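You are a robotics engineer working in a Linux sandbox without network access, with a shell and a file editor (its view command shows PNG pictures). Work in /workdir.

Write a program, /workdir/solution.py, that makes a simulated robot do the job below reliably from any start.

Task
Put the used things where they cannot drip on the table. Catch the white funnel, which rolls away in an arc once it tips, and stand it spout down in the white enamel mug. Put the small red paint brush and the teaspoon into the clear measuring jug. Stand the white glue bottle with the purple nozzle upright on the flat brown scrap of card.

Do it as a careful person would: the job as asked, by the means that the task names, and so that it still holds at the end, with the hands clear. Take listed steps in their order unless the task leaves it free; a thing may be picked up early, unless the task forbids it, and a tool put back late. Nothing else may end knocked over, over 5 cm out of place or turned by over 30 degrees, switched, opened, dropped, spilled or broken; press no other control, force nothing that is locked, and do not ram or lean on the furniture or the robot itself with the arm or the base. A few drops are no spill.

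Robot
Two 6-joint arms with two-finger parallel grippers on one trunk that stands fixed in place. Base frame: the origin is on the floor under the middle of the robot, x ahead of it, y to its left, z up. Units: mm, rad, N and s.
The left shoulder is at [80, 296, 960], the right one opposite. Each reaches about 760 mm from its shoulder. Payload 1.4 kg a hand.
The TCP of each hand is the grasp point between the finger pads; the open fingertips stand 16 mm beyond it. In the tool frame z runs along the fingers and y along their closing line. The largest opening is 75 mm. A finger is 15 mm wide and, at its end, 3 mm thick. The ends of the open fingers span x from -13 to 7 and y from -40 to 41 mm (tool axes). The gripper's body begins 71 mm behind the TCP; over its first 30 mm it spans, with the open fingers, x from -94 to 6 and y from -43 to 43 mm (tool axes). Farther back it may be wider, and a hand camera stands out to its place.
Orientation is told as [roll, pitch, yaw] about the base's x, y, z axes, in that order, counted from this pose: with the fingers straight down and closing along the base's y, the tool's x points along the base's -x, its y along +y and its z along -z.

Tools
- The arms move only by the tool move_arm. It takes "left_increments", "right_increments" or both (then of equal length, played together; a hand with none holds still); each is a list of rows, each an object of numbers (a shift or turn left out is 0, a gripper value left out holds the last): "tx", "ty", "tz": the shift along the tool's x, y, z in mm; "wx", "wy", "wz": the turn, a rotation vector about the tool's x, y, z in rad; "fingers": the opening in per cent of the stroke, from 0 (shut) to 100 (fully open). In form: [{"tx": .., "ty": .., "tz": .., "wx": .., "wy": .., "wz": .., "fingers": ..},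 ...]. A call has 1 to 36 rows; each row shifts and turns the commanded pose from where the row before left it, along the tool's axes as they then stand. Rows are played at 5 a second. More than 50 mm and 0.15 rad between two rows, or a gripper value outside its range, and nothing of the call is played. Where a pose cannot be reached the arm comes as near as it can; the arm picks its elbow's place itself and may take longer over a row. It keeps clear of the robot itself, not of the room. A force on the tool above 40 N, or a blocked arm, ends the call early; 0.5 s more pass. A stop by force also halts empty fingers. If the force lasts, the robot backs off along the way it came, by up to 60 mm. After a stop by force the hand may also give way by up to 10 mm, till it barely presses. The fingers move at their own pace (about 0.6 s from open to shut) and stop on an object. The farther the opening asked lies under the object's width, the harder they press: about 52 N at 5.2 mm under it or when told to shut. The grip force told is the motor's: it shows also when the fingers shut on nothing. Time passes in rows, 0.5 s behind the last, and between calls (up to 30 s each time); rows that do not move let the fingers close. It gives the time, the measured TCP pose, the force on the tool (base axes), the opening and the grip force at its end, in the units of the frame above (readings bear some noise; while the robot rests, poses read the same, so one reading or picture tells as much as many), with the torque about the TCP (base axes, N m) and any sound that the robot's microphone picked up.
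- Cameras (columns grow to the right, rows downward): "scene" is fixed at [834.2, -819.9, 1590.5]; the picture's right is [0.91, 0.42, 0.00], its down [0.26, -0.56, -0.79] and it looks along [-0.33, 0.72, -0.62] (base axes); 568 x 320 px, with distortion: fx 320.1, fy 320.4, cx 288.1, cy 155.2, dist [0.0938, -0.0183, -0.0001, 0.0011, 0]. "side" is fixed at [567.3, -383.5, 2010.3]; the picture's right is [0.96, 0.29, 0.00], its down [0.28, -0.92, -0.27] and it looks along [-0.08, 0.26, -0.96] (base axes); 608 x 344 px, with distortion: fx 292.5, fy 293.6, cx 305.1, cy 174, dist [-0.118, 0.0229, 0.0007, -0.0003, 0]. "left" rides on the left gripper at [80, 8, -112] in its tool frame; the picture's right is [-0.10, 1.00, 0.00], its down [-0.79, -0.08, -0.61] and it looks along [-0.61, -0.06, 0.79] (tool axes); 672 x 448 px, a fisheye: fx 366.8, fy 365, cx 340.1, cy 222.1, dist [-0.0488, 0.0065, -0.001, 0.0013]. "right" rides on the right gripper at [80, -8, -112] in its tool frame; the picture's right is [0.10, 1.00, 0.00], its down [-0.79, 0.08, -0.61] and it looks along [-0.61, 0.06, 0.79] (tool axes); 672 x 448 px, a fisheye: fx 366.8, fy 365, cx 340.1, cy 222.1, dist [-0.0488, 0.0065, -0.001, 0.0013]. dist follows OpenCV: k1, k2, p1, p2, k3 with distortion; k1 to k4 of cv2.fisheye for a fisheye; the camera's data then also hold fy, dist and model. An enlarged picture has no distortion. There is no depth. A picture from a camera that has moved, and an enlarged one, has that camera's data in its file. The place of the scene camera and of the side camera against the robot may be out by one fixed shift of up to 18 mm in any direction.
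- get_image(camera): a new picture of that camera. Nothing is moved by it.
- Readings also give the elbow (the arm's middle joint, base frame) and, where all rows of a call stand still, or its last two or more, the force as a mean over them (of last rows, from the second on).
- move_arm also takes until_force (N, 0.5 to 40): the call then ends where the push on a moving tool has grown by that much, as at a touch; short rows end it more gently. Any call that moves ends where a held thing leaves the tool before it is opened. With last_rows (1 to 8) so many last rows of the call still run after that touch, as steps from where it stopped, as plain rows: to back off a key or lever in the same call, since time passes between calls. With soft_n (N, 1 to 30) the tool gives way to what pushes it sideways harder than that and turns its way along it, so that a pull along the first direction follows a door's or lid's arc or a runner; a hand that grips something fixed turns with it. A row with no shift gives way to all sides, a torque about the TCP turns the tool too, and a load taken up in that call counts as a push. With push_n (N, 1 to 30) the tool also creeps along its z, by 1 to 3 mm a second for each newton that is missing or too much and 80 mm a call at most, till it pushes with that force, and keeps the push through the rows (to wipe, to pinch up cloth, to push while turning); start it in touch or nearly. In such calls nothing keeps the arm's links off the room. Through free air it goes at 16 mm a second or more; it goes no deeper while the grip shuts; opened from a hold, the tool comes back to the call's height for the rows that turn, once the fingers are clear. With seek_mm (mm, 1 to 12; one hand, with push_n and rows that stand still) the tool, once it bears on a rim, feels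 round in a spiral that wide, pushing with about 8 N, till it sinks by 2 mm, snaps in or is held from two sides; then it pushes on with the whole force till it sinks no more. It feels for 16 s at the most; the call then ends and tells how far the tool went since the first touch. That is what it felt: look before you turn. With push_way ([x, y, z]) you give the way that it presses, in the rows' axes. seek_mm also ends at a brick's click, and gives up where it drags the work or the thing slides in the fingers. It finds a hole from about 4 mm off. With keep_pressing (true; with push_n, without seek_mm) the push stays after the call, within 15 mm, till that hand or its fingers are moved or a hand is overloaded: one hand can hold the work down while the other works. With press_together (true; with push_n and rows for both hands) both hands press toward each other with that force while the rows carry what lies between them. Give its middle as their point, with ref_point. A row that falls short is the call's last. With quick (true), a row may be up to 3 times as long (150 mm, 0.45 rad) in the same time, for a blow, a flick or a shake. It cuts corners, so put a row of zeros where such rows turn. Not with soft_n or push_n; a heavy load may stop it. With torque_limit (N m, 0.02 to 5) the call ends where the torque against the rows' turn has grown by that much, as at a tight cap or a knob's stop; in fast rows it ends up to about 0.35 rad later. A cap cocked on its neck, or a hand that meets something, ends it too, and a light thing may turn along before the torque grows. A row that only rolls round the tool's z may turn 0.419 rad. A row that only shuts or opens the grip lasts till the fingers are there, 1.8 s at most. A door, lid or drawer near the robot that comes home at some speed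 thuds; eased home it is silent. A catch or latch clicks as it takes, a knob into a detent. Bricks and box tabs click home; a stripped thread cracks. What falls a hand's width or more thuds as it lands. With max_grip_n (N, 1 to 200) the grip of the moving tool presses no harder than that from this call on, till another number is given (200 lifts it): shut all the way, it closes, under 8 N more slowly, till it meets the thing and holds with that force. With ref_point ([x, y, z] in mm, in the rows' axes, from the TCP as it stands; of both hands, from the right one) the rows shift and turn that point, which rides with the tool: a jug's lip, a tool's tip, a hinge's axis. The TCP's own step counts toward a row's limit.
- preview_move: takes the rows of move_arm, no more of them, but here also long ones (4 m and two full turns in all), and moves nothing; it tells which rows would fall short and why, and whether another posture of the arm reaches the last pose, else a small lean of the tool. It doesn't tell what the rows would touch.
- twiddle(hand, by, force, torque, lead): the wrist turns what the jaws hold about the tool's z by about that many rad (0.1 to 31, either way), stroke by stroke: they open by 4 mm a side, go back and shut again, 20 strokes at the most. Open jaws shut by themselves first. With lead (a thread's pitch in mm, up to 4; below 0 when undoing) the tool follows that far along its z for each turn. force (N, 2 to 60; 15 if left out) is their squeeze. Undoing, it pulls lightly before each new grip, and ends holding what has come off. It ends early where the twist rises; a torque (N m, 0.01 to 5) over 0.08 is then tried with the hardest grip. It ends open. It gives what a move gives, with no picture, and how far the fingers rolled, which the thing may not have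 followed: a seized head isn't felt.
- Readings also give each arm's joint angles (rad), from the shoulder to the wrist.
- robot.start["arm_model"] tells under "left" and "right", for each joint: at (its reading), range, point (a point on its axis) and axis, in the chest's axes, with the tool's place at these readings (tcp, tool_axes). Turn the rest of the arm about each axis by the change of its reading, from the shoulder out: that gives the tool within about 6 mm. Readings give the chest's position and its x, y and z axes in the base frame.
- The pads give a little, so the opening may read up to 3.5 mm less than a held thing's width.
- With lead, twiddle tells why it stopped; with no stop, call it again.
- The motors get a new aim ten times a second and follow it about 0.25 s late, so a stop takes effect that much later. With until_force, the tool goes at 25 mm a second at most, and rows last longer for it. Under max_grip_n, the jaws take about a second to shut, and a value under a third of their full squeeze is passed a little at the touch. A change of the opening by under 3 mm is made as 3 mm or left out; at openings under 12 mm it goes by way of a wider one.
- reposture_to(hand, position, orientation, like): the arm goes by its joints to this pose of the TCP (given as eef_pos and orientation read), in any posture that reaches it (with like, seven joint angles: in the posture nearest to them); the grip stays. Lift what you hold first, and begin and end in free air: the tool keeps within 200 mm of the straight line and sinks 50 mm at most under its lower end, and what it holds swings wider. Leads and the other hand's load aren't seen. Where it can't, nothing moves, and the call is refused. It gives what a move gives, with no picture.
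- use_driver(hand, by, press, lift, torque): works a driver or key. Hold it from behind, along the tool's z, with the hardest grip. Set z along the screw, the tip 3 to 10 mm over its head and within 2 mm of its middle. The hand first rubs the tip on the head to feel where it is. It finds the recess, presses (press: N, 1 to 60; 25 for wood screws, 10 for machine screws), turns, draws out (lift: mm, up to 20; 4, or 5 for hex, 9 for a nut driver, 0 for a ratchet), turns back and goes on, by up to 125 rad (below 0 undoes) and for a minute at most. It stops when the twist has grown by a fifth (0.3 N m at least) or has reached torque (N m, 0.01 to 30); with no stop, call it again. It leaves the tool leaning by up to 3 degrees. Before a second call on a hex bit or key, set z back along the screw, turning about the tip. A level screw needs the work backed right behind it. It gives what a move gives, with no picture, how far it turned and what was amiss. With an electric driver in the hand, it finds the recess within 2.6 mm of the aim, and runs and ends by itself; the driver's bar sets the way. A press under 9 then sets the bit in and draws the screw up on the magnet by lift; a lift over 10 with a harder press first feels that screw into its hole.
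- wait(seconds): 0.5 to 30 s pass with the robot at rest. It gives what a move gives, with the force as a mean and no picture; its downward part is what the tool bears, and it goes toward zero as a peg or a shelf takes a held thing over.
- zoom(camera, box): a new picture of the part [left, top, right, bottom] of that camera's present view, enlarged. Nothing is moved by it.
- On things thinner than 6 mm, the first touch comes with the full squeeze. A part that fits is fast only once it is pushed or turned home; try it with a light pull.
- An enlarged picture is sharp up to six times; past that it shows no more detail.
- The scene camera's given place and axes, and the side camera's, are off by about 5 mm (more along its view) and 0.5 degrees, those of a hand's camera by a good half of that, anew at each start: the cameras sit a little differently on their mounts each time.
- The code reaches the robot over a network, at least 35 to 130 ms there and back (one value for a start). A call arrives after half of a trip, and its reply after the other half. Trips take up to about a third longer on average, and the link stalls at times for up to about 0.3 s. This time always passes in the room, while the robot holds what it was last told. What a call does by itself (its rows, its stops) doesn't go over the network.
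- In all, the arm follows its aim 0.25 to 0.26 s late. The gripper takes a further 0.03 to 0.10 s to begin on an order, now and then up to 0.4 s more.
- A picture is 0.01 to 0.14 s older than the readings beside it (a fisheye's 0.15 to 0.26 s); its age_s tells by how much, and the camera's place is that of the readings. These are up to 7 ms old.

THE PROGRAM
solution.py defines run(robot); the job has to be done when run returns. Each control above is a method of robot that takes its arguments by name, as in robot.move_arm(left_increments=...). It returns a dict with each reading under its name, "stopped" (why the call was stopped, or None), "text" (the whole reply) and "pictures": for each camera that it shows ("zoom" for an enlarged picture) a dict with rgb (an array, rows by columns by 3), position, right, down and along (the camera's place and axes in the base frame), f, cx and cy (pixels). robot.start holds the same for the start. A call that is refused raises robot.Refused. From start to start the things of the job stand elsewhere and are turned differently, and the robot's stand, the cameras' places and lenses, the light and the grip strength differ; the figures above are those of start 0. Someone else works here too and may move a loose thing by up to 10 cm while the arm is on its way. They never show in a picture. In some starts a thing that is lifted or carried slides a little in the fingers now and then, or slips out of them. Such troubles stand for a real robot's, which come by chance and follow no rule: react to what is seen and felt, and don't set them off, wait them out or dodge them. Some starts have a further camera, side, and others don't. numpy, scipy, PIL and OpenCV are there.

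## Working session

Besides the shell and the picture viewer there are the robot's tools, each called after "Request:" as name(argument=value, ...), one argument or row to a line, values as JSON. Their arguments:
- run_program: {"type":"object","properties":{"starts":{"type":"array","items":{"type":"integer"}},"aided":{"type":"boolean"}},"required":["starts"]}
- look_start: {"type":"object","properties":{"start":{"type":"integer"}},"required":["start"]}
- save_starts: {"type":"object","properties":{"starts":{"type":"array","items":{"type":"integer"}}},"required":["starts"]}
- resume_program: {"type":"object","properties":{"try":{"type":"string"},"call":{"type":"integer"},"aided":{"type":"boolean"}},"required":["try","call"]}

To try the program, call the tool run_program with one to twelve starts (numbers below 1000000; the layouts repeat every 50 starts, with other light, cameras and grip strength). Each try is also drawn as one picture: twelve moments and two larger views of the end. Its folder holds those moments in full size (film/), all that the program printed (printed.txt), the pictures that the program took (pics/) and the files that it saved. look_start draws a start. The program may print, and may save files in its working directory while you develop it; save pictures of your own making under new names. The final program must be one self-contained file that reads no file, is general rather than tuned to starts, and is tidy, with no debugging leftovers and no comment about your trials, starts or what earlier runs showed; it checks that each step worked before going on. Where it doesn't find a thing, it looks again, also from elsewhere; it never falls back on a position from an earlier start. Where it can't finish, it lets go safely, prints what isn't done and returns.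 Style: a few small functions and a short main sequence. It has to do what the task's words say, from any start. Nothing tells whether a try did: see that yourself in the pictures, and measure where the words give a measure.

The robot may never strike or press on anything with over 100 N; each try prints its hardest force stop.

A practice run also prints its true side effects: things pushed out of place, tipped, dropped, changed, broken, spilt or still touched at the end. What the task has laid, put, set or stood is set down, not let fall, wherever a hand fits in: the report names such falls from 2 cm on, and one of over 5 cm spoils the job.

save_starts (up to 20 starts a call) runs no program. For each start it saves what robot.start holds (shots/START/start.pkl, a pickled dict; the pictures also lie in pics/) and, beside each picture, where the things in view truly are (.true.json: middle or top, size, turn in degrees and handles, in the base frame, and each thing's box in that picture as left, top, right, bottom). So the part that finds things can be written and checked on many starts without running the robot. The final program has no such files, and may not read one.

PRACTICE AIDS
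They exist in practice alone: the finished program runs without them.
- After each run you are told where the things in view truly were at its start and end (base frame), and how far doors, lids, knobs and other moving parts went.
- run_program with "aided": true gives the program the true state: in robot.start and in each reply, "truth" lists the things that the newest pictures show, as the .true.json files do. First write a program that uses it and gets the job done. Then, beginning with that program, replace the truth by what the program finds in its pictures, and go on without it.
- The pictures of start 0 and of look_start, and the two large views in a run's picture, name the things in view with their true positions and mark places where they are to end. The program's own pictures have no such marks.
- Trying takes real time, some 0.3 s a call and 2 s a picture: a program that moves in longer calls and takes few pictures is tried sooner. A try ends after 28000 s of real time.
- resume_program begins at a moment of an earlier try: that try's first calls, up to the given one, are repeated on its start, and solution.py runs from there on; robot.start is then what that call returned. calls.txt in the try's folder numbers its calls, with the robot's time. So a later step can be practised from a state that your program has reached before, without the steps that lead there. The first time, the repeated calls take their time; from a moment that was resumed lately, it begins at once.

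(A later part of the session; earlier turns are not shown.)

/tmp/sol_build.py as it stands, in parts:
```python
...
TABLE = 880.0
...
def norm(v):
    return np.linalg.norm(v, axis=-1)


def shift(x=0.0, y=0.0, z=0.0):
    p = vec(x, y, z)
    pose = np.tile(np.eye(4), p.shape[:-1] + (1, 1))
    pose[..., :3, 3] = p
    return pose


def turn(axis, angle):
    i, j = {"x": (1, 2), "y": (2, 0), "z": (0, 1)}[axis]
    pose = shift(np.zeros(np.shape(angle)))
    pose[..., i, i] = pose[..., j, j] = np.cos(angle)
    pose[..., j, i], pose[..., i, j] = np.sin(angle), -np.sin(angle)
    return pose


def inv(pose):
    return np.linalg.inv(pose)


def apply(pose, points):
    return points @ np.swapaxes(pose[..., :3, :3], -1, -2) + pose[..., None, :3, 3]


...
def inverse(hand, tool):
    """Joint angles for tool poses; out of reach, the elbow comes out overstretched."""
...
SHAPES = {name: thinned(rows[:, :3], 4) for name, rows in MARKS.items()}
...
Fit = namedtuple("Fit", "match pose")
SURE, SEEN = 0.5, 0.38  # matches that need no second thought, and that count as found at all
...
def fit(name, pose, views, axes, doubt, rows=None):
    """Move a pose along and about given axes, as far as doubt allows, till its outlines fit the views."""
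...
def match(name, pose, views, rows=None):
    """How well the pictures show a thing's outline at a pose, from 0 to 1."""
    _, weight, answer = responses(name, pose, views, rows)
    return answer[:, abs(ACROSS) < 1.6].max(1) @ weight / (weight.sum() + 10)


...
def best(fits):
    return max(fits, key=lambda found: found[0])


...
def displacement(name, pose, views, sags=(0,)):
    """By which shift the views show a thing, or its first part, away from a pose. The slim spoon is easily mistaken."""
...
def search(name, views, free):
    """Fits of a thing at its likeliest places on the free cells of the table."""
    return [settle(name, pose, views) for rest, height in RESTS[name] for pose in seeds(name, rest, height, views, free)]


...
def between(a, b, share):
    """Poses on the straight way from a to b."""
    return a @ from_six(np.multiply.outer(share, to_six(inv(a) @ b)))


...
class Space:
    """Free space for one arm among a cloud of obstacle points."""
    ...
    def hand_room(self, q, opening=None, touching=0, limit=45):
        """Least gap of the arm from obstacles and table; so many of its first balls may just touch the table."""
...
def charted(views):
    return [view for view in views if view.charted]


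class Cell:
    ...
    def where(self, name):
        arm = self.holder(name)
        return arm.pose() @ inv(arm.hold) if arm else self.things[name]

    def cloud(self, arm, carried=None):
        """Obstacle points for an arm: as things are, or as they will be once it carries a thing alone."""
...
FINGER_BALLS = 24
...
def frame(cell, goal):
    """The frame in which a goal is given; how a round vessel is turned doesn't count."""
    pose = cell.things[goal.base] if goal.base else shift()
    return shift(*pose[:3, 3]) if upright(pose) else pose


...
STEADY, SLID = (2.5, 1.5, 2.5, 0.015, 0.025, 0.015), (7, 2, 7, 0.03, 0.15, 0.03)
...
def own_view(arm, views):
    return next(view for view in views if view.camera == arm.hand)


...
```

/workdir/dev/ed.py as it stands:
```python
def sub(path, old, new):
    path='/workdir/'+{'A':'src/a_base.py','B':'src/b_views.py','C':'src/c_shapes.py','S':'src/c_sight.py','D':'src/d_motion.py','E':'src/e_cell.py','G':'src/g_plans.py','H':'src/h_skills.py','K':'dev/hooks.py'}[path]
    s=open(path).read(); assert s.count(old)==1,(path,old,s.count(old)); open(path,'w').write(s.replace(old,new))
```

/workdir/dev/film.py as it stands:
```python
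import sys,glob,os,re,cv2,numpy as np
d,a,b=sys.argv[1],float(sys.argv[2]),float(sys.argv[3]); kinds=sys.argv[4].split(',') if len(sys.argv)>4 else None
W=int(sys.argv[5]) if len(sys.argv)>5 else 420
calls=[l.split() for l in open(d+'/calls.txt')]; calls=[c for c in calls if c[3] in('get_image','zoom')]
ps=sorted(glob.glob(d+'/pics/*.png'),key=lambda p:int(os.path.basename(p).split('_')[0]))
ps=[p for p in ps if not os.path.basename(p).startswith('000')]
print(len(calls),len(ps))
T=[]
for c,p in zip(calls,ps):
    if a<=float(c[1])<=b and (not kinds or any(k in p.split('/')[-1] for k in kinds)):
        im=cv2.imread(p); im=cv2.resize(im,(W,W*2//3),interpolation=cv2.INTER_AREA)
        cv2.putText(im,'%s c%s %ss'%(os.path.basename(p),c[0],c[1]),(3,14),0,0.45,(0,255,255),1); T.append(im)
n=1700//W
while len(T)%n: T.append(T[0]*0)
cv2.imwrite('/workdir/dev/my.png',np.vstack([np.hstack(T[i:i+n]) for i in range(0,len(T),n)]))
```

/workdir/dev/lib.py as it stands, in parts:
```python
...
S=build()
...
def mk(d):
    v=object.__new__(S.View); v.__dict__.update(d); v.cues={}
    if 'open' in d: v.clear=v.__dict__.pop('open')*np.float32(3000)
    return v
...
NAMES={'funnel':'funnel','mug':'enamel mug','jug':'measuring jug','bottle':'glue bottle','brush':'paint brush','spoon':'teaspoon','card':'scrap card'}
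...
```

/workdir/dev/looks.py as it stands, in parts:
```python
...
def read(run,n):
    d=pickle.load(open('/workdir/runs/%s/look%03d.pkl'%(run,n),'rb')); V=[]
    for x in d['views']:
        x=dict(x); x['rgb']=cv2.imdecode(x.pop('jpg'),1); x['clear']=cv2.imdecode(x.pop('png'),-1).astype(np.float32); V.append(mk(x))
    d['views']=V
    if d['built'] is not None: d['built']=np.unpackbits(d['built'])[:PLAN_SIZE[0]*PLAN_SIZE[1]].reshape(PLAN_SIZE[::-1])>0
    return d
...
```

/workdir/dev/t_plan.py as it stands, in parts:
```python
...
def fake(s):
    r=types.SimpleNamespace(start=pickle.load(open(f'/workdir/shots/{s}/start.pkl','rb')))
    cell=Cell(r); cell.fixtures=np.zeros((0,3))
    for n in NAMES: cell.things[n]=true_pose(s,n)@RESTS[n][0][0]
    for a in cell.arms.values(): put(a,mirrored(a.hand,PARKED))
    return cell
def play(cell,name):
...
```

View /workdir/dev/my.png

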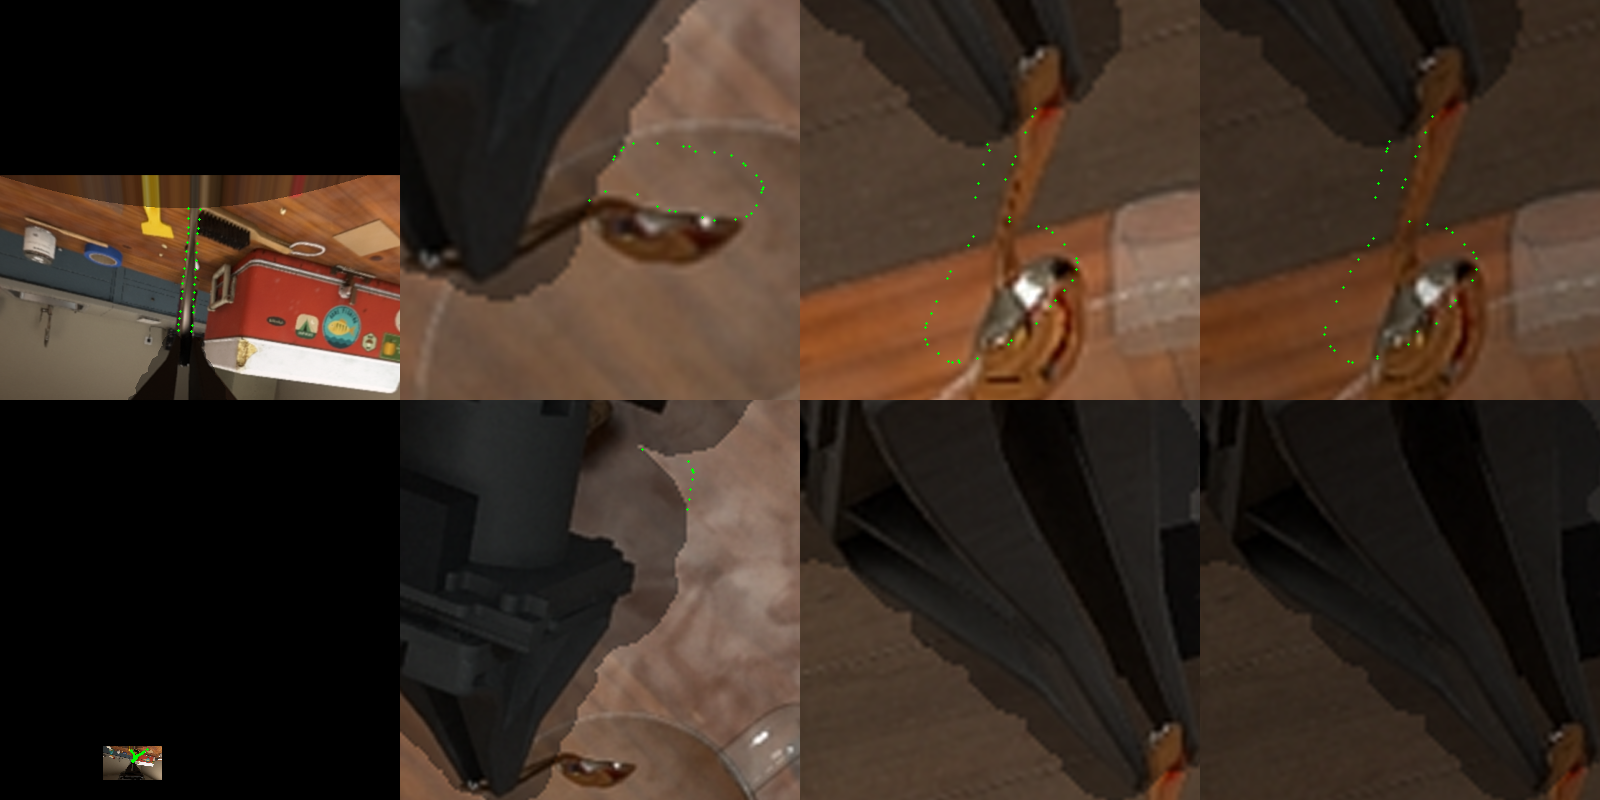

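```bash
cd /workdir && python3 - <<'EOF'
import glob,re
n=0;cnt={}
for p in sorted(glob.glob('runs/*/log.txt')):
    if int(p.split('/')[1][:3])<12: continue
    last=None
    for l in open(p):
        if ' look ' in l: last=l.split()[3]
        m=re.search(r'hold (\w+) w (\S+) m (.*) change \[(.*?)\] \[(.*?)\](.*)',l)
        if m:
            cnt[m[1]]=cnt.get(m[1],0)+1
            d=list(map(float,m[5].split()))
            if max(map(abs,d))>9: print(p.split('/')[1],'look',last,m[1],'w',m[2],'m',m[3],'|',m[4],'|',m[5],'|',m[6].strip())
print(cnt)
EOF
ls -d runs/*/ | wc -l; du -sh runs; df -h /workdir | tail -1
```

```text
014_start23 look 38 spoon w 7.80 m 0.63 | 13.8 0.8 13.9 | -0.4 -11.8 2.0 | err [-7.6 -0.1 -1.7] true tilt 20 yaw -118.0 low 14 est tilt 77
014_start23 look 40 spoon w 7.80 m 0.39 0.41 0.38 0.32 0.21 0.33 0.22 0.31 0.17 | 3.5 -0.1 2.9 | 0.3 -10.6 -0.7 | err [-1.1 1.7 -5.6] true tilt 93 yaw -63.0 low 39 est tilt 10
015_start23 look 0 spoon w 0.00 m 0.26 0.27 0.39 0.59 | -9.5 0.6 1.2 | 0.1 32.4 1.4 | err [0.8 9.4 90.1] true tilt 5 yaw 171.0 low -1 est tilt 121
015_start23 look 0 spoon w 0.00 m 0.34 0.23 0.43 0.64 | -7.1 -0.5 4.3 | 0.1 32.2 0.4 | err [-13.6 17.4 86.9] true tilt 13 yaw 169.0 low -3 est tilt 121
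015_start39 look 0 spoon w 0.00 m 0.43 0.21 0.11 0.32 0.12 0.32 0.00 0.25 0.00 | 10.9 -9.4 11.0 | 4.0 11.1 1.4 | err [-19.2 -29.0 23.3] true tilt 0 yaw 40.0 low 0 est tilt 79
015_start44 look 0 spoon w 1.90 m 0.21 0.24 0.19 0.24 0.21 0.23 0.22 0.34 0.00 | 7.6 6.3 1.4 | -3.5 62.4 -1.3 | err [-23.3 -44.6 -55.0] true tilt 82 yaw 73.0 low 43 est tilt 29
015_start44 look 0 spoon w 0.00 m 0.31 0.32 0.31 0.41 0.24 0.33 0.21 0.39 0.00 | -7.5 -0.4 -3.2 | 2.5 31.7 1.8 | err [-7.8 -9.8 22.3] true tilt 5 yaw 66.0 low -1 est tilt 58
015_start44 look 0 spoon w 0.00 m 0.30 0.30 0.27 0.49 0.27 0.48 0.28 0.29 0.24 | -6.8 -0.2 4.6 | -0.1 33.8 -0.6 | err [-30.0 11.4 82.4] true tilt 13 yaw -75.0 low -3 est tilt 124
015_start44 look 0 spoon w 0.00 m 0.33 0.42 0.37 0.33 0.43 0.27 0.15 0.31 0.00 | -10.0 -2.9 1.0 | 1.2 -22.9 4.1 | err [-21.8 -9.8 81.6] true tilt 5 yaw -78.0 low -1 est tilt 112
016_start0 look 0 spoon w 0.00 m 0.52 | 3.7 -2.4 18.9 | 1.5 -14.6 -3.0 | err [-8.1 1.5 17.8] true tilt 13 yaw 109.0 low -3 est tilt 74
016_start0 look 0 spoon w 1.80 m 0.21 0.27 0.20 0.27 0.18 0.51 0.16 0.36 0.18 | -15.5 -3.7 4.1 | 0.2 55.6 0.2 | err [-3.3 6.2 -5.2] true tilt 97 yaw 98.0 low -7 est tilt 35
016_start0 look 0 spoon w 8.10 m 0.23 0.26 0.00 0.38 0.00 0.49 0.00 0.44 0.00 | -5.8 -2.1 0.3 | 0.7 48.1 1.6 | err [11.7 -21.9 -36.1] true tilt 19 yaw 118.0 low 44 est tilt 42
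016_start0 look 0 spoon w 0.00 m 0.40 0.45 0.19 0.33 0.27 0.32 0.25 0.32 0.35 | 7.5 -1.1 19.0 | -0.1 15.2 -1.8 | err [-7.2 -3.1 20.2] true tilt 13 yaw 101.0 low -3 est tilt 75
016_start0 look 0 spoon w 0.00 m 0.50 | 6.5 -4.1 27.0 | 1.7 -16.6 -1.3 | err [-9.9 -1.5 17.2] true tilt 13 yaw 104.0 low -3 est tilt 73
016_start23 look 0 spoon w 1.30 m 0.32 0.38 0.35 0.34 0.26 0.35 0.00 0.40 0.00 | -4.4 0.0 2.6 | 0.9 69.7 3.9 | err [16.7 -22.8 -21.4] true tilt 93 yaw 133.0 low 35 est tilt 21
016_start39 look 0 spoon w 7.60 m 0.37 0.18 0.38 0.44 0.00 0.31 0.00 0.32 0.00 | -8.0 1.6 -1.2 | -0.1 36.3 -0.5 | err [-3.7 -23.4 -27.9] true tilt 19 yaw 95.0 low 45 est tilt 54
016_start39 look 0 spoon w 0.00 m 0.29 0.32 0.21 0.35 0.14 0.35 0.16 0.34 0.00 | 5.6 -0.9 12.0 | -0.0 11.8 1.2 | err [-6.1 -20.2 29.4] true tilt 18 yaw 99.0 low -4 est tilt 79
016_start39 look 0 spoon w 1.60 m 0.00 0.14 0.00 0.46 0.00 0.19 0.00 0.24 0.00 | -5.7 -0.2 -10.5 | 0.2 37.8 0.4 | err [-6.1 -30.6 -13.6] true tilt 93 yaw 93.0 low 32 est tilt 52
016_start39 look 0 spoon w 6.80 m 0.61 | -5.1 1.4 5.5 | 0.2 -9.8 1.1 | err [-0.6 -11.0 -10.2] true tilt 177 yaw -75.0 low 47 est tilt 80
016_start39 look 0 spoon w 8.40 m 0.42 0.49 0.38 0.52 0.00 0.55 0.00 0.50 0.00 | -8.9 1.3 2.9 | 0.2 51.0 1.2 | err [1.5 -27.8 -33.5] true tilt 175 yaw 94.0 low 42 est tilt 40
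016_start44 look 0 spoon w 1.50 m 0.41 0.38 0.37 0.59 | -8.6 -0.5 4.6 | -0.1 48.4 -0.9 | err [-2.0 11.1 33.7] true tilt 93 yaw -84.0 low 40 est tilt 139
016_start44 look 0 spoon w 7.80 m 0.00 0.41 0.00 0.31 0.00 0.41 0.00 0.20 0.00 | -3.4 0.5 -2.2 | 0.3 18.1 -0.1 | err [-1.7 6.5 -14.3] true tilt 12 yaw -96.0 low 45 est tilt 72
016_start44 look 0 spoon w 0.00 m 0.53 | 2.8 -1.4 3.6 | -0.1 9.7 3.9 | err [-15.5 -2.9 57.6] true tilt 18 yaw -75.0 low -4 est tilt 98
016_start44 look 0 spoon w 8.90 m 0.53 | 1.6 0.6 10.8 | -0.3 -14.3 0.6 | err [-0.8 4.1 4.3] true tilt 27 yaw -72.0 low -7 est tilt 76
016_start44 look 0 spoon w 5.20 m 0.64 | 4.2 0.2 2.9 | -0.1 -11.6 -0.3 | err [-0.0 1.5 0.1] true tilt 24 yaw -68.0 low 44 est tilt 102
018_start1 look 25 spoon w 1.40 m 0.32 0.40 0.42 0.41 0.36 0.29 0.26 0.27 | -5.0 -1.1 -7.4 | 0.3 15.0 -0.5 | err [7.4 -11.3 14.4] true tilt 70 yaw 6.0 low 163 est tilt 42
022_start104 look 28 spoon w 7.80 m 0.40 0.36 0.43 0.53 0.45 0.37 0.39 0.32 | -1.9 0.4 3.7 | -0.0 -9.7 -1.3 | err [17.4 5.4 0.9] true tilt 79 yaw -167.0 low 166 est tilt 5
022_start104 look 30 spoon w 1.10 m 0.18 0.38 0.34 0.28 0.32 0.30 0.35 0.30 | -2.0 1.8 -8.4 | -0.2 10.5 1.2 | err [3.8 0.6 8.4] true tilt 89 yaw 176.0 low 155 est tilt 12
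022_start119 look 30 spoon w 7.90 m 0.32 0.41 0.42 0.34 0.42 0.30 0.34 0.22 | 2.0 -0.0 9.0 | 0.3 11.6 -0.3 | err [14.8 0.8 -1.9] true tilt 98 yaw 16.0 low 163 est tilt 4
022_start119 look 32 spoon w 7.90 m 0.33 0.42 0.42 0.40 0.43 0.29 0.29 0.31 | 0.5 -0.4 2.4 | 0.8 10.2 -0.4 | err [18.5 3.1 -2.8] true tilt 99 yaw 16.0 low 168 est tilt 3
025_start133 look 22 spoon w 7.80 m 0.18 0.28 0.24 0.23 0.44 0.35 0.32 0.36 | -3.5 1.8 -2.1 | -0.4 25.6 -1.5 | err [-14.8 1.0 5.1] true tilt 88 yaw 152.0 low 165 est tilt 34
027_start138 look 15 brush w 23.20 m 0.46 0.47 0.46 0.66 | 0.5 0.6 9.5 | -0.8 -10.8 -0.2 | err [-9.2 2.0 -1.4] true tilt 10 yaw -66.0 low 16 est tilt 79
027_start140 look 33 spoon w 7.80 m 0.39 0.57 | 1.9 -0.1 4.0 | 0.1 -15.8 0.4 | err [7.7 3.9 0.4] true tilt 19 yaw -97.0 low 11 est tilt 74
029_start203 look 27 spoon w 7.80 m 0.55 0.62 | 4.6 0.1 3.4 | 0.2 -13.2 0.2 | err [2.2 1.0 0.8] true tilt 17 yaw -98.0 low 14 est tilt 77
033_start251 look 30 spoon w 7.80 m 0.53 0.62 | 2.9 -0.4 7.0 | 0.7 -12.3 -1.3 | err [14.7 -1.1 -1.9] true tilt 16 yaw -64.0 low 15 est tilt 78
033_start257 look 51 spoon w 1.60 m 0.41 0.52 0.47 0.42 0.46 0.33 0.46 0.27 | 2.3 0.8 1.7 | 0.3 10.9 -1.9 | err [5.0 9.7 4.0] true tilt 80 yaw -114.0 low 161 est tilt 39
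{'funnel': 676, 'brush': 251, 'spoon': 532, 'bottle': 343}
164
12G	runs
/dev/vda        252G   15G   68G  18% /
```

```bash
cd /workdir && python3 - <<'EOF'
import glob,re,numpy as np
R={'spoon':[],'brush':[]}
for p in sorted(glob.glob('runs/*/log.txt')):
    if int(p.split('/')[1][:3])<22: continue
    L=open(p).read().split('\n')
    for i,l in enumerate(L):
        if ' look ' in l: last=l
        m=re.search(r'hold (spoon|brush) w (\S+) m (.*) change \[(.*?)\] \[(.*?)\] err \[(.*?)\]',l)
        if m and 'locate jug' in L[i+1]:
            j=re.search(r'err \[(.*?)\]',L[i+1])
            if not j: continue
            e=np.array(m[6].split(),float)-np.array(j[1].split(),float)*[1,1,0]
            R[m[1]].append((np.linalg.norm(e[:2]),e[2],p.split('/')[1],last.split()[3],m[3][:9],' '.join(last.split()[7:]),e))
for k,v in R.items():
    a=np.array([x[0] for x in v]); print(k,len(a),np.percentile(a,[25,50,75,90,97,100]).round(1),'z',np.percentile([x[1] for x in v],[3,25,50,75,97]).round(1))
    for x in sorted(v,key=lambda x:-x[0])[:12]: print('  %.1f %.1f'%x[:2],*x[2:-1],x[-1].round(0))
EOF
```

```text
spoon 66 [ 3.6  5.1  7.  10.9 23.6 25.2] z [-4.7 -0.2  2.   4.  11.6]
  25.2 8.0 022_start104 29 0.37 0.43 l [-3.6 -1.4 2.1] r -- [25.  1.  8.]
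  23.9 2.5 025_start133 23 0.14 0.34 l [-1.8 -1.7 1.2] r -- [-24.  -3.   2.]
  23.6 5.1 025_start133 22 0.18 0.28 l [-1.7 -1.7 1.3] r -- [-24.  -1.   5.]
  16.1 0.9 022_start104 28 0.40 0.36 l [-3.3 -1.8 1.7] r -- [16.  1.  1.]
  14.1 5.1 022_start119 31 0.32 0.42 l [-2.8 -1.9 2.0] r -- [14.  4.  5.]
  11.3 3.8 038_start339 31 0.38 0.38 l [-1.9 0.5 3.9] r -- [-11.  -2.   4.]
  11.2 1.8 025_start134 28 0.31 0.25 l [-3.7 -0.1 4.2] r -- [-2. 11.  2.]
  10.6 5.5 029_start201 26 0.31 0.32 l [-3.5 -1.3 1.6] r -- [11.  0.  6.]
  10.4 -4.6 046_start319 25 0.43 0.43 l [-1.9 -2.3 2.2] r -- [-1. 10. -5.]
  10.2 -0.9 025_start125 22 0.42 0.48 l [-2.0 0.6 3.4] r [0.3 -0.3 -0.7] [-8. -6. -1.]
  8.9 -3.9 046_start319 24 0.26 0.43 l [-1.8 -1.8 2.3] r -- [-1.  9. -4.]
  8.7 3.8 038_start304 29 0.31 0.36 l [-3.3 -1.6 3.3] r -- [-2.  9.  4.]
brush 59 [ 2.8  3.6  4.8  6.6  9.7 24.5] z [-2.   1.4  3.7  6.6  9.2]
  24.5 8.8 030_start242 23 0.47 0.45 l [-3.6 -1.1 1.1] r -- [24.  4.  9.]
  10.3 7.3 030_start226 24 0.59 0.60 l [-3.9 0.2 3.0] r -- [ 5. -9.  7.]
  9.5 4.0 030_start241 16 0.44 0.45 l [-2.1 -2.2 0.2] r -- [8. 6. 4.]
  9.3 10.4 033_start252 26 0.60 0.60 l [-2.9 -1.0 2.5] r -- [ 6. -7. 10.]
  9.0 1.5 028_start147 16 0.59 0.62 l [-2.5 -1.7 2.1] r -- [ 9. -3.  2.]
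  7.1 6.1 029_start222 16 0.46 0.40 l [-4.8 -0.9 2.3] r -- [2. 7. 6.]
  6.5 6.1 030_start227 16 0.71 0.71 l [-3.7 -1.4 1.6] r -- [-1.  6.  6.]
  6.0 10.3 029_start215 16 0.54 0.54 l [-2.0 -1.5 2.2] r -- [ 4.  4. 10.]
  5.5 7.6 028_start148 16 0.68 0.67 l [-2.7 -2.1 1.4] r -- [4. 4. 8.]
  5.4 1.3 022_start128 19 0.57 0.57 l [2.8 -1.2 -1.5] r -- [-4.  4.  1.]
  5.3 5.1 038_start328 20 0.58 0.60 l [-1.0 -2.1 -1.5] r -- [-3.  4.  5.]
  5.1 6.6 027_start184 17 0.59 0.59 l [-3.8 -0.1 4.5] r -- [ 5. -1.  7.]
```

```bash
cd /workdir && awk '{print $1,$2,$4}' runs/047_start6122/calls.txt | awk 'BEGIN{p=""}{k=substr($3,1,1); if(k=="m"||k=="r"){printf "%s ",$2} else if(p=="m"){printf "|look c%s| ",$1}; p=(k=="r")?"m":k}' | fold -w 220 | sed -n 3,14p; python3 dev/film.py runs/047_start6122 270 640 right 280
```

```text
186.8 188.1 189.4 190.6 |look c128| 194.4 195.6 196.8 197.9 199.1 201.0 205.4 |look c141| 218.0 221.2 |look c165| 225.8 226.9 |look c173| 230.8 231.9 232.9 234.8 |look c183| 243.8 247.2 248.3 |look c192| 252.4 254.1 255.
7 257.6 258.8 260.1 261.3 262.2 263.4 265.3 269.7 |look c210| 286.5 290.3 |look c234| 294.7 295.8 297.0 |look c243| 300.9 302.0 303.2 304.2 306.1 307.3 |look c255| 314.2 315.1 316.3 318.8 323.6 |look c266| 331.5 |look c2
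79| 335.7 |look c282| 341.5 |look c285| 348.0 |look c288| 351.2 |look c291| 358.2 365.2 |look c295| 369.6 |look c298| 375.4 |look c301| 381.8 |look c304| 385.0 |look c307| 392.0 403.4 408.7 |look c312| 413.2 414.3 |look 
c320| 418.4 419.6 420.7 421.9 422.8 424.8 425.9 |look c333| 434.4 435.4 436.5 438.6 442.1 |look c344| 450.0 |look c357| 454.4 |look c360| 460.3 |look c363| 466.7 |look c366| 469.9 |look c369| 477.2 484.2 |look c373| 488.
5 |look c376| 494.3 |look c379| 500.8 |look c382| 504.0 |look c385| 511.1 523.2 528.2 |look c390| 532.9 |look c397| 536.7 537.9 539.0 540.2 541.3 542.5 543.2 544.4 546.4 551.8 |look c413| 560.5 565.5 |look c431| 570.1 |l
ook c438| 573.9 575.1 576.2 577.4 578.6 579.6 581.5 583.1 |look c452| 591.1 592.3 |look c460| 596.1 597.5 598.6 |look c469| 602.6 603.7 604.9 605.8 607.0 609.0 614.0 |look c482| 622.8 628.0 |look c500| 632.4 633.6 |look 
c508| 637.4 638.5 639.7 640.9 641.8 643.9 645.0 |look c521| 653.0 655.7 657.0 |look c530| 661.0 662.1 663.9 666.2 668.0 669.4 670.5 671.5 672.6 674.6 678.7 |look c548| 702.0 705.2 |look c588| 709.6 710.8 |look c596| 714.
6 715.9 717.0 718.1 719.3 720.9 721.7 722.5 723.3 724.1 724.8 725.6 |look c614| 730.9 731.7 732.7 733.6 734.5 735.4 736.1 736.9 |look c628| 740.5 741.3 742.1 742.9 743.7 |look c639| 747.3 748.1 748.9 749.6 750.4 751.1 75
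1.9 752.6 753.8 755.1 757.0 762.2 |look c657| 309 309
```

View /workdir/dev/my.png

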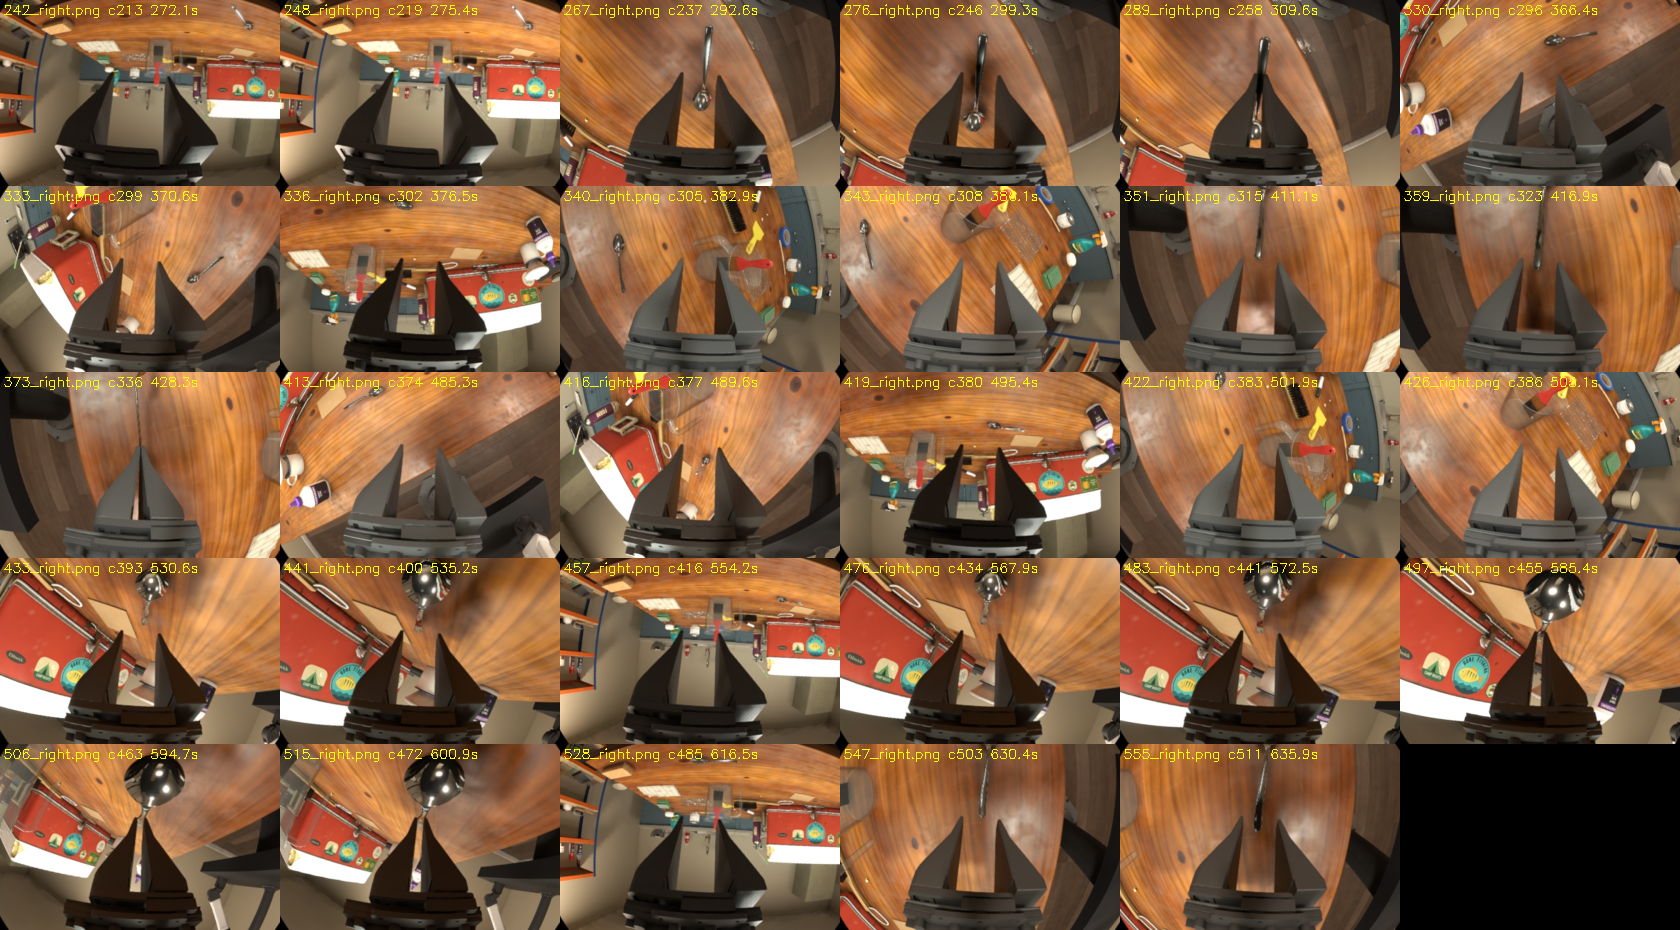

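```bash
cd /workdir && cat > dev/t_holdbench.py <<'EOF'
from looks import *
import re
def cases(names,first=22):
    for p in sorted(glob.glob('/workdir/runs/*/log.txt')):
        run=p.split('/')[-2]
        if int(run[:3])<first: continue
        L=open(p).read().split('\n')
        for i,l in enumerate(L):
            if ' look ' in l: last=l.split()
            m=re.search(r'hold (\w+) w (\S+) m .* err ',l)
            if m and m[1] in names: yield run,int(last[3]),m[1],('jug' if 'locate jug' in L[i+1] else last[4]+last[5])
def centre(name,pose):
    p=SHAPES[name]; return apply(pose,((p.min(0)+p.max(0))/2)[None])[0]
class FakeArm:
    def __init__(s,hand,d): s.hand,s.thing,s.hold,s._p,s._w,s.trim=hand,d['thing'],d['hold'],d['pose'],d['width'],shift()
    def pose(s): return s.trim@s._p
    def width(s): return s._w
    def holding(s): return True
def setup(d,name):
    h=[h for h,a in d['arms'].items() if a['thing']==name][0]; a=FakeArm(h,d['arms'][h])
    V=[mk(v.__dict__) for v in d['views']]
    return types.SimpleNamespace(where=lambda n:a.pose()@inv(a.hold)),a,V
def offset(run):
    E=[]
    for l in open('/workdir/runs/%s/log.txt'%run):
        m=re.search(r'locate (jug|spoon|brush) (\S+) .*err \[(.*?)\]',l)
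        if m and float(m[2])>0.5: E.append((m[1],np.array(m[3].split(),float)))
    return {k:np.median([e for n,e in E if (n=='jug')==k] or [np.zeros(3)],0)*[1,1,0] for k in (True,False)}
def bench(variants,names,reps=1):
    out=[]
    for run,n,name,kind in cases(names):
        d=read(run,n); t=d['truth'].get(NAMES[name])
        if not t: continue
        true=np.array(t['centre'])+offset(run)[kind=='jug']; row=[]
        for f in variants:
            es=[]
            for _ in range(reps):
                c,a,V=setup(d,name); f(c,a,V); es.append(norm(centre(name,c.where(name))-true))
            row.append(max(es))
        out.append((run,n,name,kind=='jug',row))
    for name in names:
        for k in (False,True):
            A=np.array([o[4] for o in out if o[2]==name and o[3]==k])
            if not len(A): continue
            print(name,'hover' if k else 'other',len(A))
            for j,f in enumerate(variants): print('   %-10s'%f.__name__,np.percentile(A[:,j],[50,75,90,97,100]).round(1),'mean %.2f'%A[:,j].mean())
    for o in out:
        if max(o[4])>13: print(*o[:4],np.round(o[4]))
def none(c,a,V): pass
EOF
cat > dev/t_hb1.py <<'EOF'
from t_holdbench import *
def make(label,pivots,floor,corro=True,disp=True):
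    def f(cell,arm,views):
        own=own_view(arm,views)
        if not own.charted and disp:
            change=displacement(arm.thing,cell.where(arm.thing),charted(views)).pose
            arm.trim,own.pose=change@arm.trim,change@own.pose
        tool,views=arm.pose(),[v for v in views if v.charted or v is own]
        found=fit(arm.thing,tool@inv(arm.hold),views,tool,STEADY)
        for pivot in pivots:
            if found.match<SURE or not pivot:
                other=fit(arm.thing,tool@turn('y',pivot)@inv(arm.hold),views,tool,SLID)
                m=other.match
                if corro and (pivot or corro==2): m=min(m,match(arm.thing,other.pose,[v for v in views if v is not own])+0.05)
                found=best([found,other._replace(match=m-0.06-0.2*abs(pivot)-0.4*max(0.55-m,0))])
        if found.match>floor: arm.hold=inv(found.pose)@tool
    f.__name__=label; return f
P=(0,.15,-.15,.4,-.4,.7,-.7)
bench([none,make('now',P,.25,False),make('corro',P,.25),make('corro2',P,.25,2),make('corro.38',P,.38),make('c2.38',P,.38,2),make('c2.45',P,.45,2)],['spoon','brush'])
EOF
cd dev && time OMP_NUM_THREADS=1 python3 t_hb1.py
```

```text
spoon other 200
   none       [ 3.1  4.4  6.6  9.6 19. ] mean 3.67
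   now        [ 2.4  4.1  5.8  8.6 11.1] mean 2.96
   corro      [ 2.5  3.9  5.6  7.9 11.6] mean 2.95
   corro2     [ 2.5  3.7  5.5  7.8 11.6] mean 2.92
   corro.38   [ 2.4  3.9  5.7  7.7 11.9] mean 2.93
   c2.38      [ 2.5  3.7  5.7  7.7 11.3] mean 2.94
   c2.45      [ 2.6  3.8  5.5  8.1 11.3] mean 2.96
spoon hover 66
   none       [ 5.4  7.5 14.7 19.2 24.3] mean 6.88
   now        [ 6.6  9.6 15.2 20.3 24.3] mean 7.84
   corro      [ 5.9  9.1 13.1 20.8 24.3] mean 7.38
   corro2     [ 6.  10.  13.5 20.4 24.3] mean 7.51
   corro.38   [ 6.   8.5 14.7 20.  24.3] mean 7.28
   c2.38      [ 6.2  8.3 14.7 19.2 24.3] mean 7.09
   c2.45      [ 5.3  7.5 14.7 19.2 24.3] mean 6.82
brush other 95
   none       [ 3.1  4.2  5.8  7.9 20. ] mean 3.58
   now        [2.6 3.6 4.4 5.5 7.5] mean 2.85
   corro      [ 2.7  3.7  4.5  5.6 16. ] mean 2.96
   corro2     [ 2.7  3.6  4.4  6.  15.6] mean 2.99
   corro.38   [ 2.7  3.7  4.6  5.5 15.6] mean 2.97
   c2.38      [ 2.7  3.6  4.6  5.5 15.9] mean 2.98
   c2.45      [ 2.7  3.7  4.5  5.7 15.6] mean 2.99
brush hover 59
   none       [ 6.9  8.5 12.2 15.6 21.5] mean 7.36
   now        [ 5.5  7.7  9.4 12.3 27.3] mean 6.35
   corro      [ 5.5  7.3  9.5 11.1 14.8] mean 5.92
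   corro2     [ 6.1  8.1  9.5 12.4 27. ] mean 6.40
   corro.38   [ 5.6  7.7  9.7 12.4 27.1] mean 6.31
   c2.38      [ 5.3  7.6  9.7 12.2 27.1] mean 6.28
   c2.45      [ 5.6  7.6  9.4 12.2 27. ] mean 6.34
022_start104 28 spoon True [ 3. 16.  6. 17.  6.  6.  3.]
022_start104 29 spoon True [16. 20. 21. 20. 16. 16. 16.]
022_start104 30 spoon True [20. 20. 20. 17. 20. 20. 20.]
022_start104 31 spoon True [15. 20. 20. 20. 20. 15. 15.]
022_start118 30 spoon True [16. 12. 13. 12. 16. 16. 16.]
022_start119 29 spoon True [ 3. 15.  3.  3.  3.  3.  3.]
022_start119 30 spoon True [ 9. 12. 13. 12.  9.  9.  9.]
022_start119 31 spoon True [ 4.  9. 15.  9.  4.  4.  4.]
022_start119 32 spoon True [15. 13.  6.  6. 15. 15. 15.]
022_start121 32 spoon True [ 9. 15. 13. 15.  9. 12.  9.]
025_start120 15 brush False [16.  7.  8.  8.  7.  7.  8.]
025_start120 16 brush True [14.  7.  6.  7.  7.  5.  4.]
025_start120 17 brush True [21.  1.  1.  1.  1.  1.  1.]
025_start130 22 brush True [13. 11. 11. 11. 11. 12. 11.]
025_start133 23 spoon True [24. 24. 24. 24. 24. 24. 24.]
027_start135 16 brush True [14.  8.  7.  9.  8.  8.  8.]
027_start135 22 spoon True [19. 21. 21. 21. 19. 19. 19.]
027_start138 15 brush False [20.  3. 16. 16. 16. 16. 16.]
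027_start140 33 spoon False [19.  3.  4.  3.  2.  2.  2.]
028_start150 20 brush True [15.  4.  4.  4.  5.  4.  4.]
028_start150 21 brush True [18.  5.  5.  5.  5.  5.  5.]
029_start201 26 spoon True [15. 12. 12. 12. 15. 15. 15.]
029_start203 27 spoon False [15.  2.  2.  2.  2.  2.  2.]
030_start236 30 spoon False [13.  3.  3.  3.  3.  3.  3.]
030_start242 23 brush True [ 9. 27.  3. 27. 27. 27. 27.]
033_start251 30 spoon False [16.  3.  3.  2.  3.  3.  3.]
033_start252 26 brush True [ 7. 15. 15. 15. 15. 14. 15.]
046_start319 24 spoon True [14. 10.  9. 10. 14. 14. 14.]
real	2m46.833s
user	2m45.727s
sys	0m0.289s
```

```bash
cd /workdir && grep -h -A3 "look 23 " runs/030_start242/log.txt; grep -h -A3 "look 26 " runs/033_start252/log.txt; python3 - <<'EOF'
import glob,re,numpy as np
for name in ('spoon','brush','funnel','bottle'):
  R=[]
  for p in sorted(glob.glob('runs/*/log.txt')):
    if int(p.split('/')[1][:3])<22: continue
    L=open(p).read().split('\n')
    for i,l in enumerate(L[:-1]):
        m=re.search(r'displ .* (\S+) (\S+) \[(.*?)\]',l)
        if m and 'hold '+name in L[i+1]:
            d=np.array(m[3].split(),float); R.append((np.linalg.norm(d),float(m[1]),float(m[2]),p.split('/')[1],d,re.search(r'err \[.*?\]|$',L[i+1])[0]))
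  a=np.array([r[0] for r in R]); print(name,len(a),'zero',(a==0).sum(),np.percentile(a[a>0],[50,75,90,97,100]).round(1))
  for r in sorted(R,key=lambda r:-r[0])[:7]: print('   %.0f'%r[0],*r[1:])
EOF
```

```text
 341  563   look 23 carry check_way 5 l [-3.6 -1.1 1.1] r --
 341  563    displ left side scene 0.40 0.45 [18.8 -1.0 3.8]
 341  563    hold brush w 23.70 m 0.47 0.45 0.45 0.46 0.35 0.29 0.36 0.20 change [-0.3 -0.5 -1.7] [0.0 -0.7 0.5] err [32.6 5.2 8.8] true tilt 95 yaw -1.0 low 163 est tilt 6
 341  563    locate jug 0.66  moved 0.1 err [8.4 1.5 1.5] true tilt 0 yaw -127.0 low 0
 449  536   look 26 carry check_way 5 l [-2.9 -1.0 2.5] r --
 449  536    displ left side scene 0.56 0.47 [6.3 -4.1 3.6]
 449  536    hold brush w 23.70 m 0.60 0.60 change [-0.5 0.1 -0.3] [0.1 -0.5 -0.2] err [3.5 -6.0 10.4] true tilt 89 yaw 40.0 low 166 est tilt 3
 449  536    locate jug 0.52  moved 0.5 err [-2.8 0.8 1.5] true tilt 0 yaw 140.0 low 0
spoon 59 zero 51 [ 2.8  4.3  8.  10.2 11.2]
   11 0.37 0.4 022_start121 [-10.7  -1.9   2.5] err [9.6 5.8 -8.8]
   7 0.58 0.6 029_start208 [-6.6  1.1 -0.3] err [12.6 12.1 2.1]
   4 0.51 0.5 046_start319 [-0.5  3.5  0.2] err [3.2 12.0 -4.6]
   3 0.5 0.51 033_start257 [-0.6  1.8 -2.2] err [4.8 10.6 2.5]
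   3 0.61 0.6 033_start256 [-1.8 -1.7 -0.9] err [2.4 6.6 2.3]
   2 0.52 0.51 033_start250 [-0.2 -1.1  2.1] err [-3.8 -2.5 1.4]
   2 0.7 0.7 033_start251 [-1.   1.5 -0.4] err [13.9 -1.0 0.9]
brush 58 zero 5 [ 5.4  7.9 15.1 19.7 20.5]
   20 0.26 0.41 025_start120 [19.4 -6.4 -1. ] err [-4.5 -2.3 -2.3]
   20 0.5 0.42 025_start120 [20.2 -1.8  0.1] err [-2.9 1.3 0.7]
   19 0.4 0.45 030_start242 [18.8 -1.   3.8] err [32.6 5.2 8.8]
   16 0.33 0.47 028_start147 [14.5 -5.2 -3.7] err [5.5 -2.7 1.5]
   16 0.4 0.43 028_start150 [13.6  6.4 -3.8] err [-2.2 -1.6 -1.5]
   15 0.58 0.51 028_start150 [15.2  1.9  1.2] err [0.2 -6.6 4.1]
   14 0.44 0.43 030_start226 [  7.1 -11.9  -1.3] err [7.6 -14.2 7.3]
funnel 38 zero 1 [ 3.5  6.6  8.4  9.8 10.4]
   10 0.56 0.55 038_start6117 [ 9.8 -2.6  2.3] err [-0.4 10.5 8.8]
   10 0.63 0.62 030_start242 [ 0.9  1.1 -9.7] err [7.2 2.2 -1.4]
   10 0.5 0.52 022_start116 [ 0.3 -3.4  9. ] err [3.0 -2.2 1.3]
   8 0.65 0.65 028_start147 [ 0.1 -5.5  6.4] err [1.2 -4.4 1.1]
   8 0.52 0.55 046_start388 [ 0.3 -2.2  8.1] err [-1.8 -0.8 6.4]
   8 0.52 0.53 038_start304 [ 3.3 -5.1  5.2] err [4.9 -10.6 5.0]
   7 0.47 0.5 046_start328 [ 0.7 -6.8  2.3] err [-4.4 9.8 0.9]
bottle 210 zero 6 [ 3.   6.1 11.9 16.5 37.9]
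   38 0.39 0.0 027_start138 [-23.4   5.6 -29.3] err [-4.4 1.6 20.8]
   22 0.49 0.0 046_start328 [ 17.9  -5.1 -12.5] err [-2.4 11.8 1.9]
   21 0.4 0.12 027_start138 [-18.9   8.   -2.9] err [-4.7 0.3 46.2]
   20 0.45 0.0 027_start138 [  1.6  -5.6 -19.6] err [-4.7 -3.5 2.3]
   18 0.38 0.39 027_start138 [  0.5   8.  -16.5] err [5.5 15.1 19.0]
   18 0.48 0.34 038_start328 [ 10.8  -1.1 -14.1] err [-2.5 10.6 3.7]
   17 0.44 0.0 028_start147 [-15.8   4.7  -1.1] err [-0.6 1.2 1.7]
```

```bash
cd /workdir && cp -r src /tmp/src_047 && cd dev && python3 - <<'EOF'
from ed import sub
sub('H','''    for pivot in (0, 0.15, -0.15, 0.4, -0.4, 0.7, -0.7):
        if found.match < SURE or not pivot:
            other = fit(arm.thing, tool @ turn("y", pivot) @ inv(arm.hold), views, tool, SLID)
            doubt = 0.06 + 0.2 * abs(pivot) + 0.4 * max(0.55 - other.match, 0)
            found = best([found, other._replace(match=other.match - doubt)])
    if found.match > 0.25:
''','''    for pivot in (0, 0.15, -0.15, 0.4, -0.4):
        if found.match < SURE or not pivot:
            score, pose = fit(arm.thing, tool @ turn("y", pivot) @ inv(arm.hold), views, tool, SLID)
            if abs(pivot) > 0.2:  # the hand's own camera sees this turn edge-on, so the others have to confirm it
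                score = min(score, match(arm.thing, pose, [view for view in views if view is not own]))
            found = best([found, Fit(score - 0.06 - 0.2 * abs(pivot) - 0.4 * max(0.55 - score, 0), pose)])
    if found.match > (0.42 if arm.thing == "spoon" else 0.25):
''')
EOF
cat t_plan.py
```

```text
from lib import *
def put(a,q,w=75):
    T=forward(a.hand,q); a.command=T; a.reply=dict(a.reply); a.reply[a.hand+'_eef_pos']=T[:3,3]; a.reply[a.hand+'_orientation']=Rotation.from_matrix((T@DOWN)[:3,:3]).as_euler('xyz'); a.reply[a.hand+'_grip_width']=w
def fake(s):
    r=types.SimpleNamespace(start=pickle.load(open(f'/workdir/shots/{s}/start.pkl','rb')))
    cell=Cell(r); cell.fixtures=np.zeros((0,3))
    for n in NAMES: cell.things[n]=true_pose(s,n)@RESTS[n][0][0]
    for a in cell.arms.values(): put(a,mirrored(a.hand,PARKED))
    return cell
def play(cell,name):
    o=[]
    for k in range(5):
        try: j=choose(cell,name)
        except Trouble: return o+['FAIL']
        a=j.arm; H=j.hold; side=np.arctan2(-H[1,2],-H[0,2])
        o.append('%s%s>%s %.0f'%(a.hand[0],j.grip.make.__name__[3:6],j.goal.base or ('tab' if j.goal.rise else 'air'),j.merit)+(' s%.2f h%.0f'%(side,H[2,3]) if name in('spoon','brush') else '')+(' z%.0f'%j.down[2,3] if j.goal.base=='jug' else ''))
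        D=frame(cell,j.goal)@j.down; T=cell.where(name)@H
        o.append('b%.2f/%.2f'%(inverse(a.hand,np.array([T,T@BACK,LIFT@T]))[:,2].min()-CRANK,inverse(a.hand,np.array([D@H,frame(cell,j.goal)@j.above@H]))[:,2].min()-CRANK))
        if not j.goal.rise:
            a.thing,a.hold,a.grip=name,H,j.grip; put(a,inverse(a.hand,D@H),16); p=plan(cell,cell.other(a),name,RIM,GOALS[name]); o.append('rim %.0f'%p.merit)
            a.thing=a.grip=None; put(a,mirrored(a.hand,PARKED))
            if p.merit==-np.inf: return o+['FAIL']
            j=p; D=frame(cell,j.goal)@j.down
        cell.things[name]=D
        if j.goal is GOALS[name]:
            if name=='brush':
                z=D[:3,2]; az=np.arctan2(z[1],z[0]); off=(j.down[:2,3]@[np.cos(az),np.sin(az)]); cell.things[name]=shift(*D[:2,3],885)@stood(0,0,0,az,np.arctan2(51-off,140),0); o.append('az%.1f o%.0f'%(az,off))
            cell.done.add(name); return o
        cell.laid[name].append(middle(name,D))
    return o+['FAIL']
if __name__=='__main__':
  names=sys.argv[3].split(',') if len(sys.argv)>3 else list(HOME); move=len(sys.argv)>4
  for s in range(int(sys.argv[1]),int(sys.argv[2])):
    cell=fake(s); o=[]; rng=np.random.default_rng(s)
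    for n in HOME:
        if n in names:
            if move:
                for _ in range(50):
                    a=rng.uniform(0,6.3); P=shift(80*np.cos(a),80*np.sin(a))@cell.things[n]
                    if min(cKDTree(apply(cell.things[m],SHAPES[m])[:,:2]).query(apply(P,SHAPES[n])[:,:2])[0].min() for m in NAMES if m!=n)>15: cell.things[n]=P; break
            o.append(n[:3]+': '+' '.join(play(cell,n)))
        elif n=='funnel': cell.things[n]=cell.things['mug']@shift(z=5)
    print(s,' | '.join(o),flush=True)
```

```bash
cd /workdir/dev && cat > t_entry.py <<'EOF'
from t_plan import *
import t_plan
R=[]; ch=S.choose
def choose_(cell,name):
    j=ch(cell,name)
    if j.goal.base=='jug':
        F=frame(cell,j.goal); way=F@between(j.down@j.hold,j.above@j.hold,np.linspace(0,1,30))@inv(j.hold)
        P=apply(way,SHAPES[name]); jug=apply(cell.things['jug'],SHAPES['jug']); rim=jug[jug[:,2]>TABLE+135]
        tip=apply(way,SHAPES[name][SHAPES[name][:,2]<30])
        a=cKDTree(rim).query(tip)[0].min(); b=cKDTree(apply(cell.things['brush'],SHAPES['brush'])).query(P)[0].min() if name=='spoon' else 0
        w=cKDTree(jug[jug[:,2]>TABLE+12]).query(P)[0].min()
        h=Space(j.arm,cell.cloud(j.arm,name)).hand_room(inverse(j.arm.hand,way@j.hold),10,FINGER_BALLS).min()
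        R.append((name,a,b,w,h,j.down[2,3],j.merit))
    return j
t_plan.choose=choose_
for s in range(int(sys.argv[1]),int(sys.argv[2])):
    cell=fake(s); cell.things['funnel']=cell.things['mug']@shift(z=5); o=[play(cell,n) for n in('brush','spoon')]
    if any('FAIL' in x or len(x)>3 for x in o): print(s,o)
for n in('brush','spoon'):
    A=np.array([r[1:] for r in R if r[0]==n]); print(n,len(A),'tip-rim, brush, wall, hand, z, merit'); print(np.percentile(A,[0,10,50,90],axis=0))
EOF
time OMP_NUM_THREADS=1 python3 t_entry.py 0 50
```

```text
Still running in the background as job /tmp/bash_jobs.1000/e82a794cd109 (pid 22543).
```

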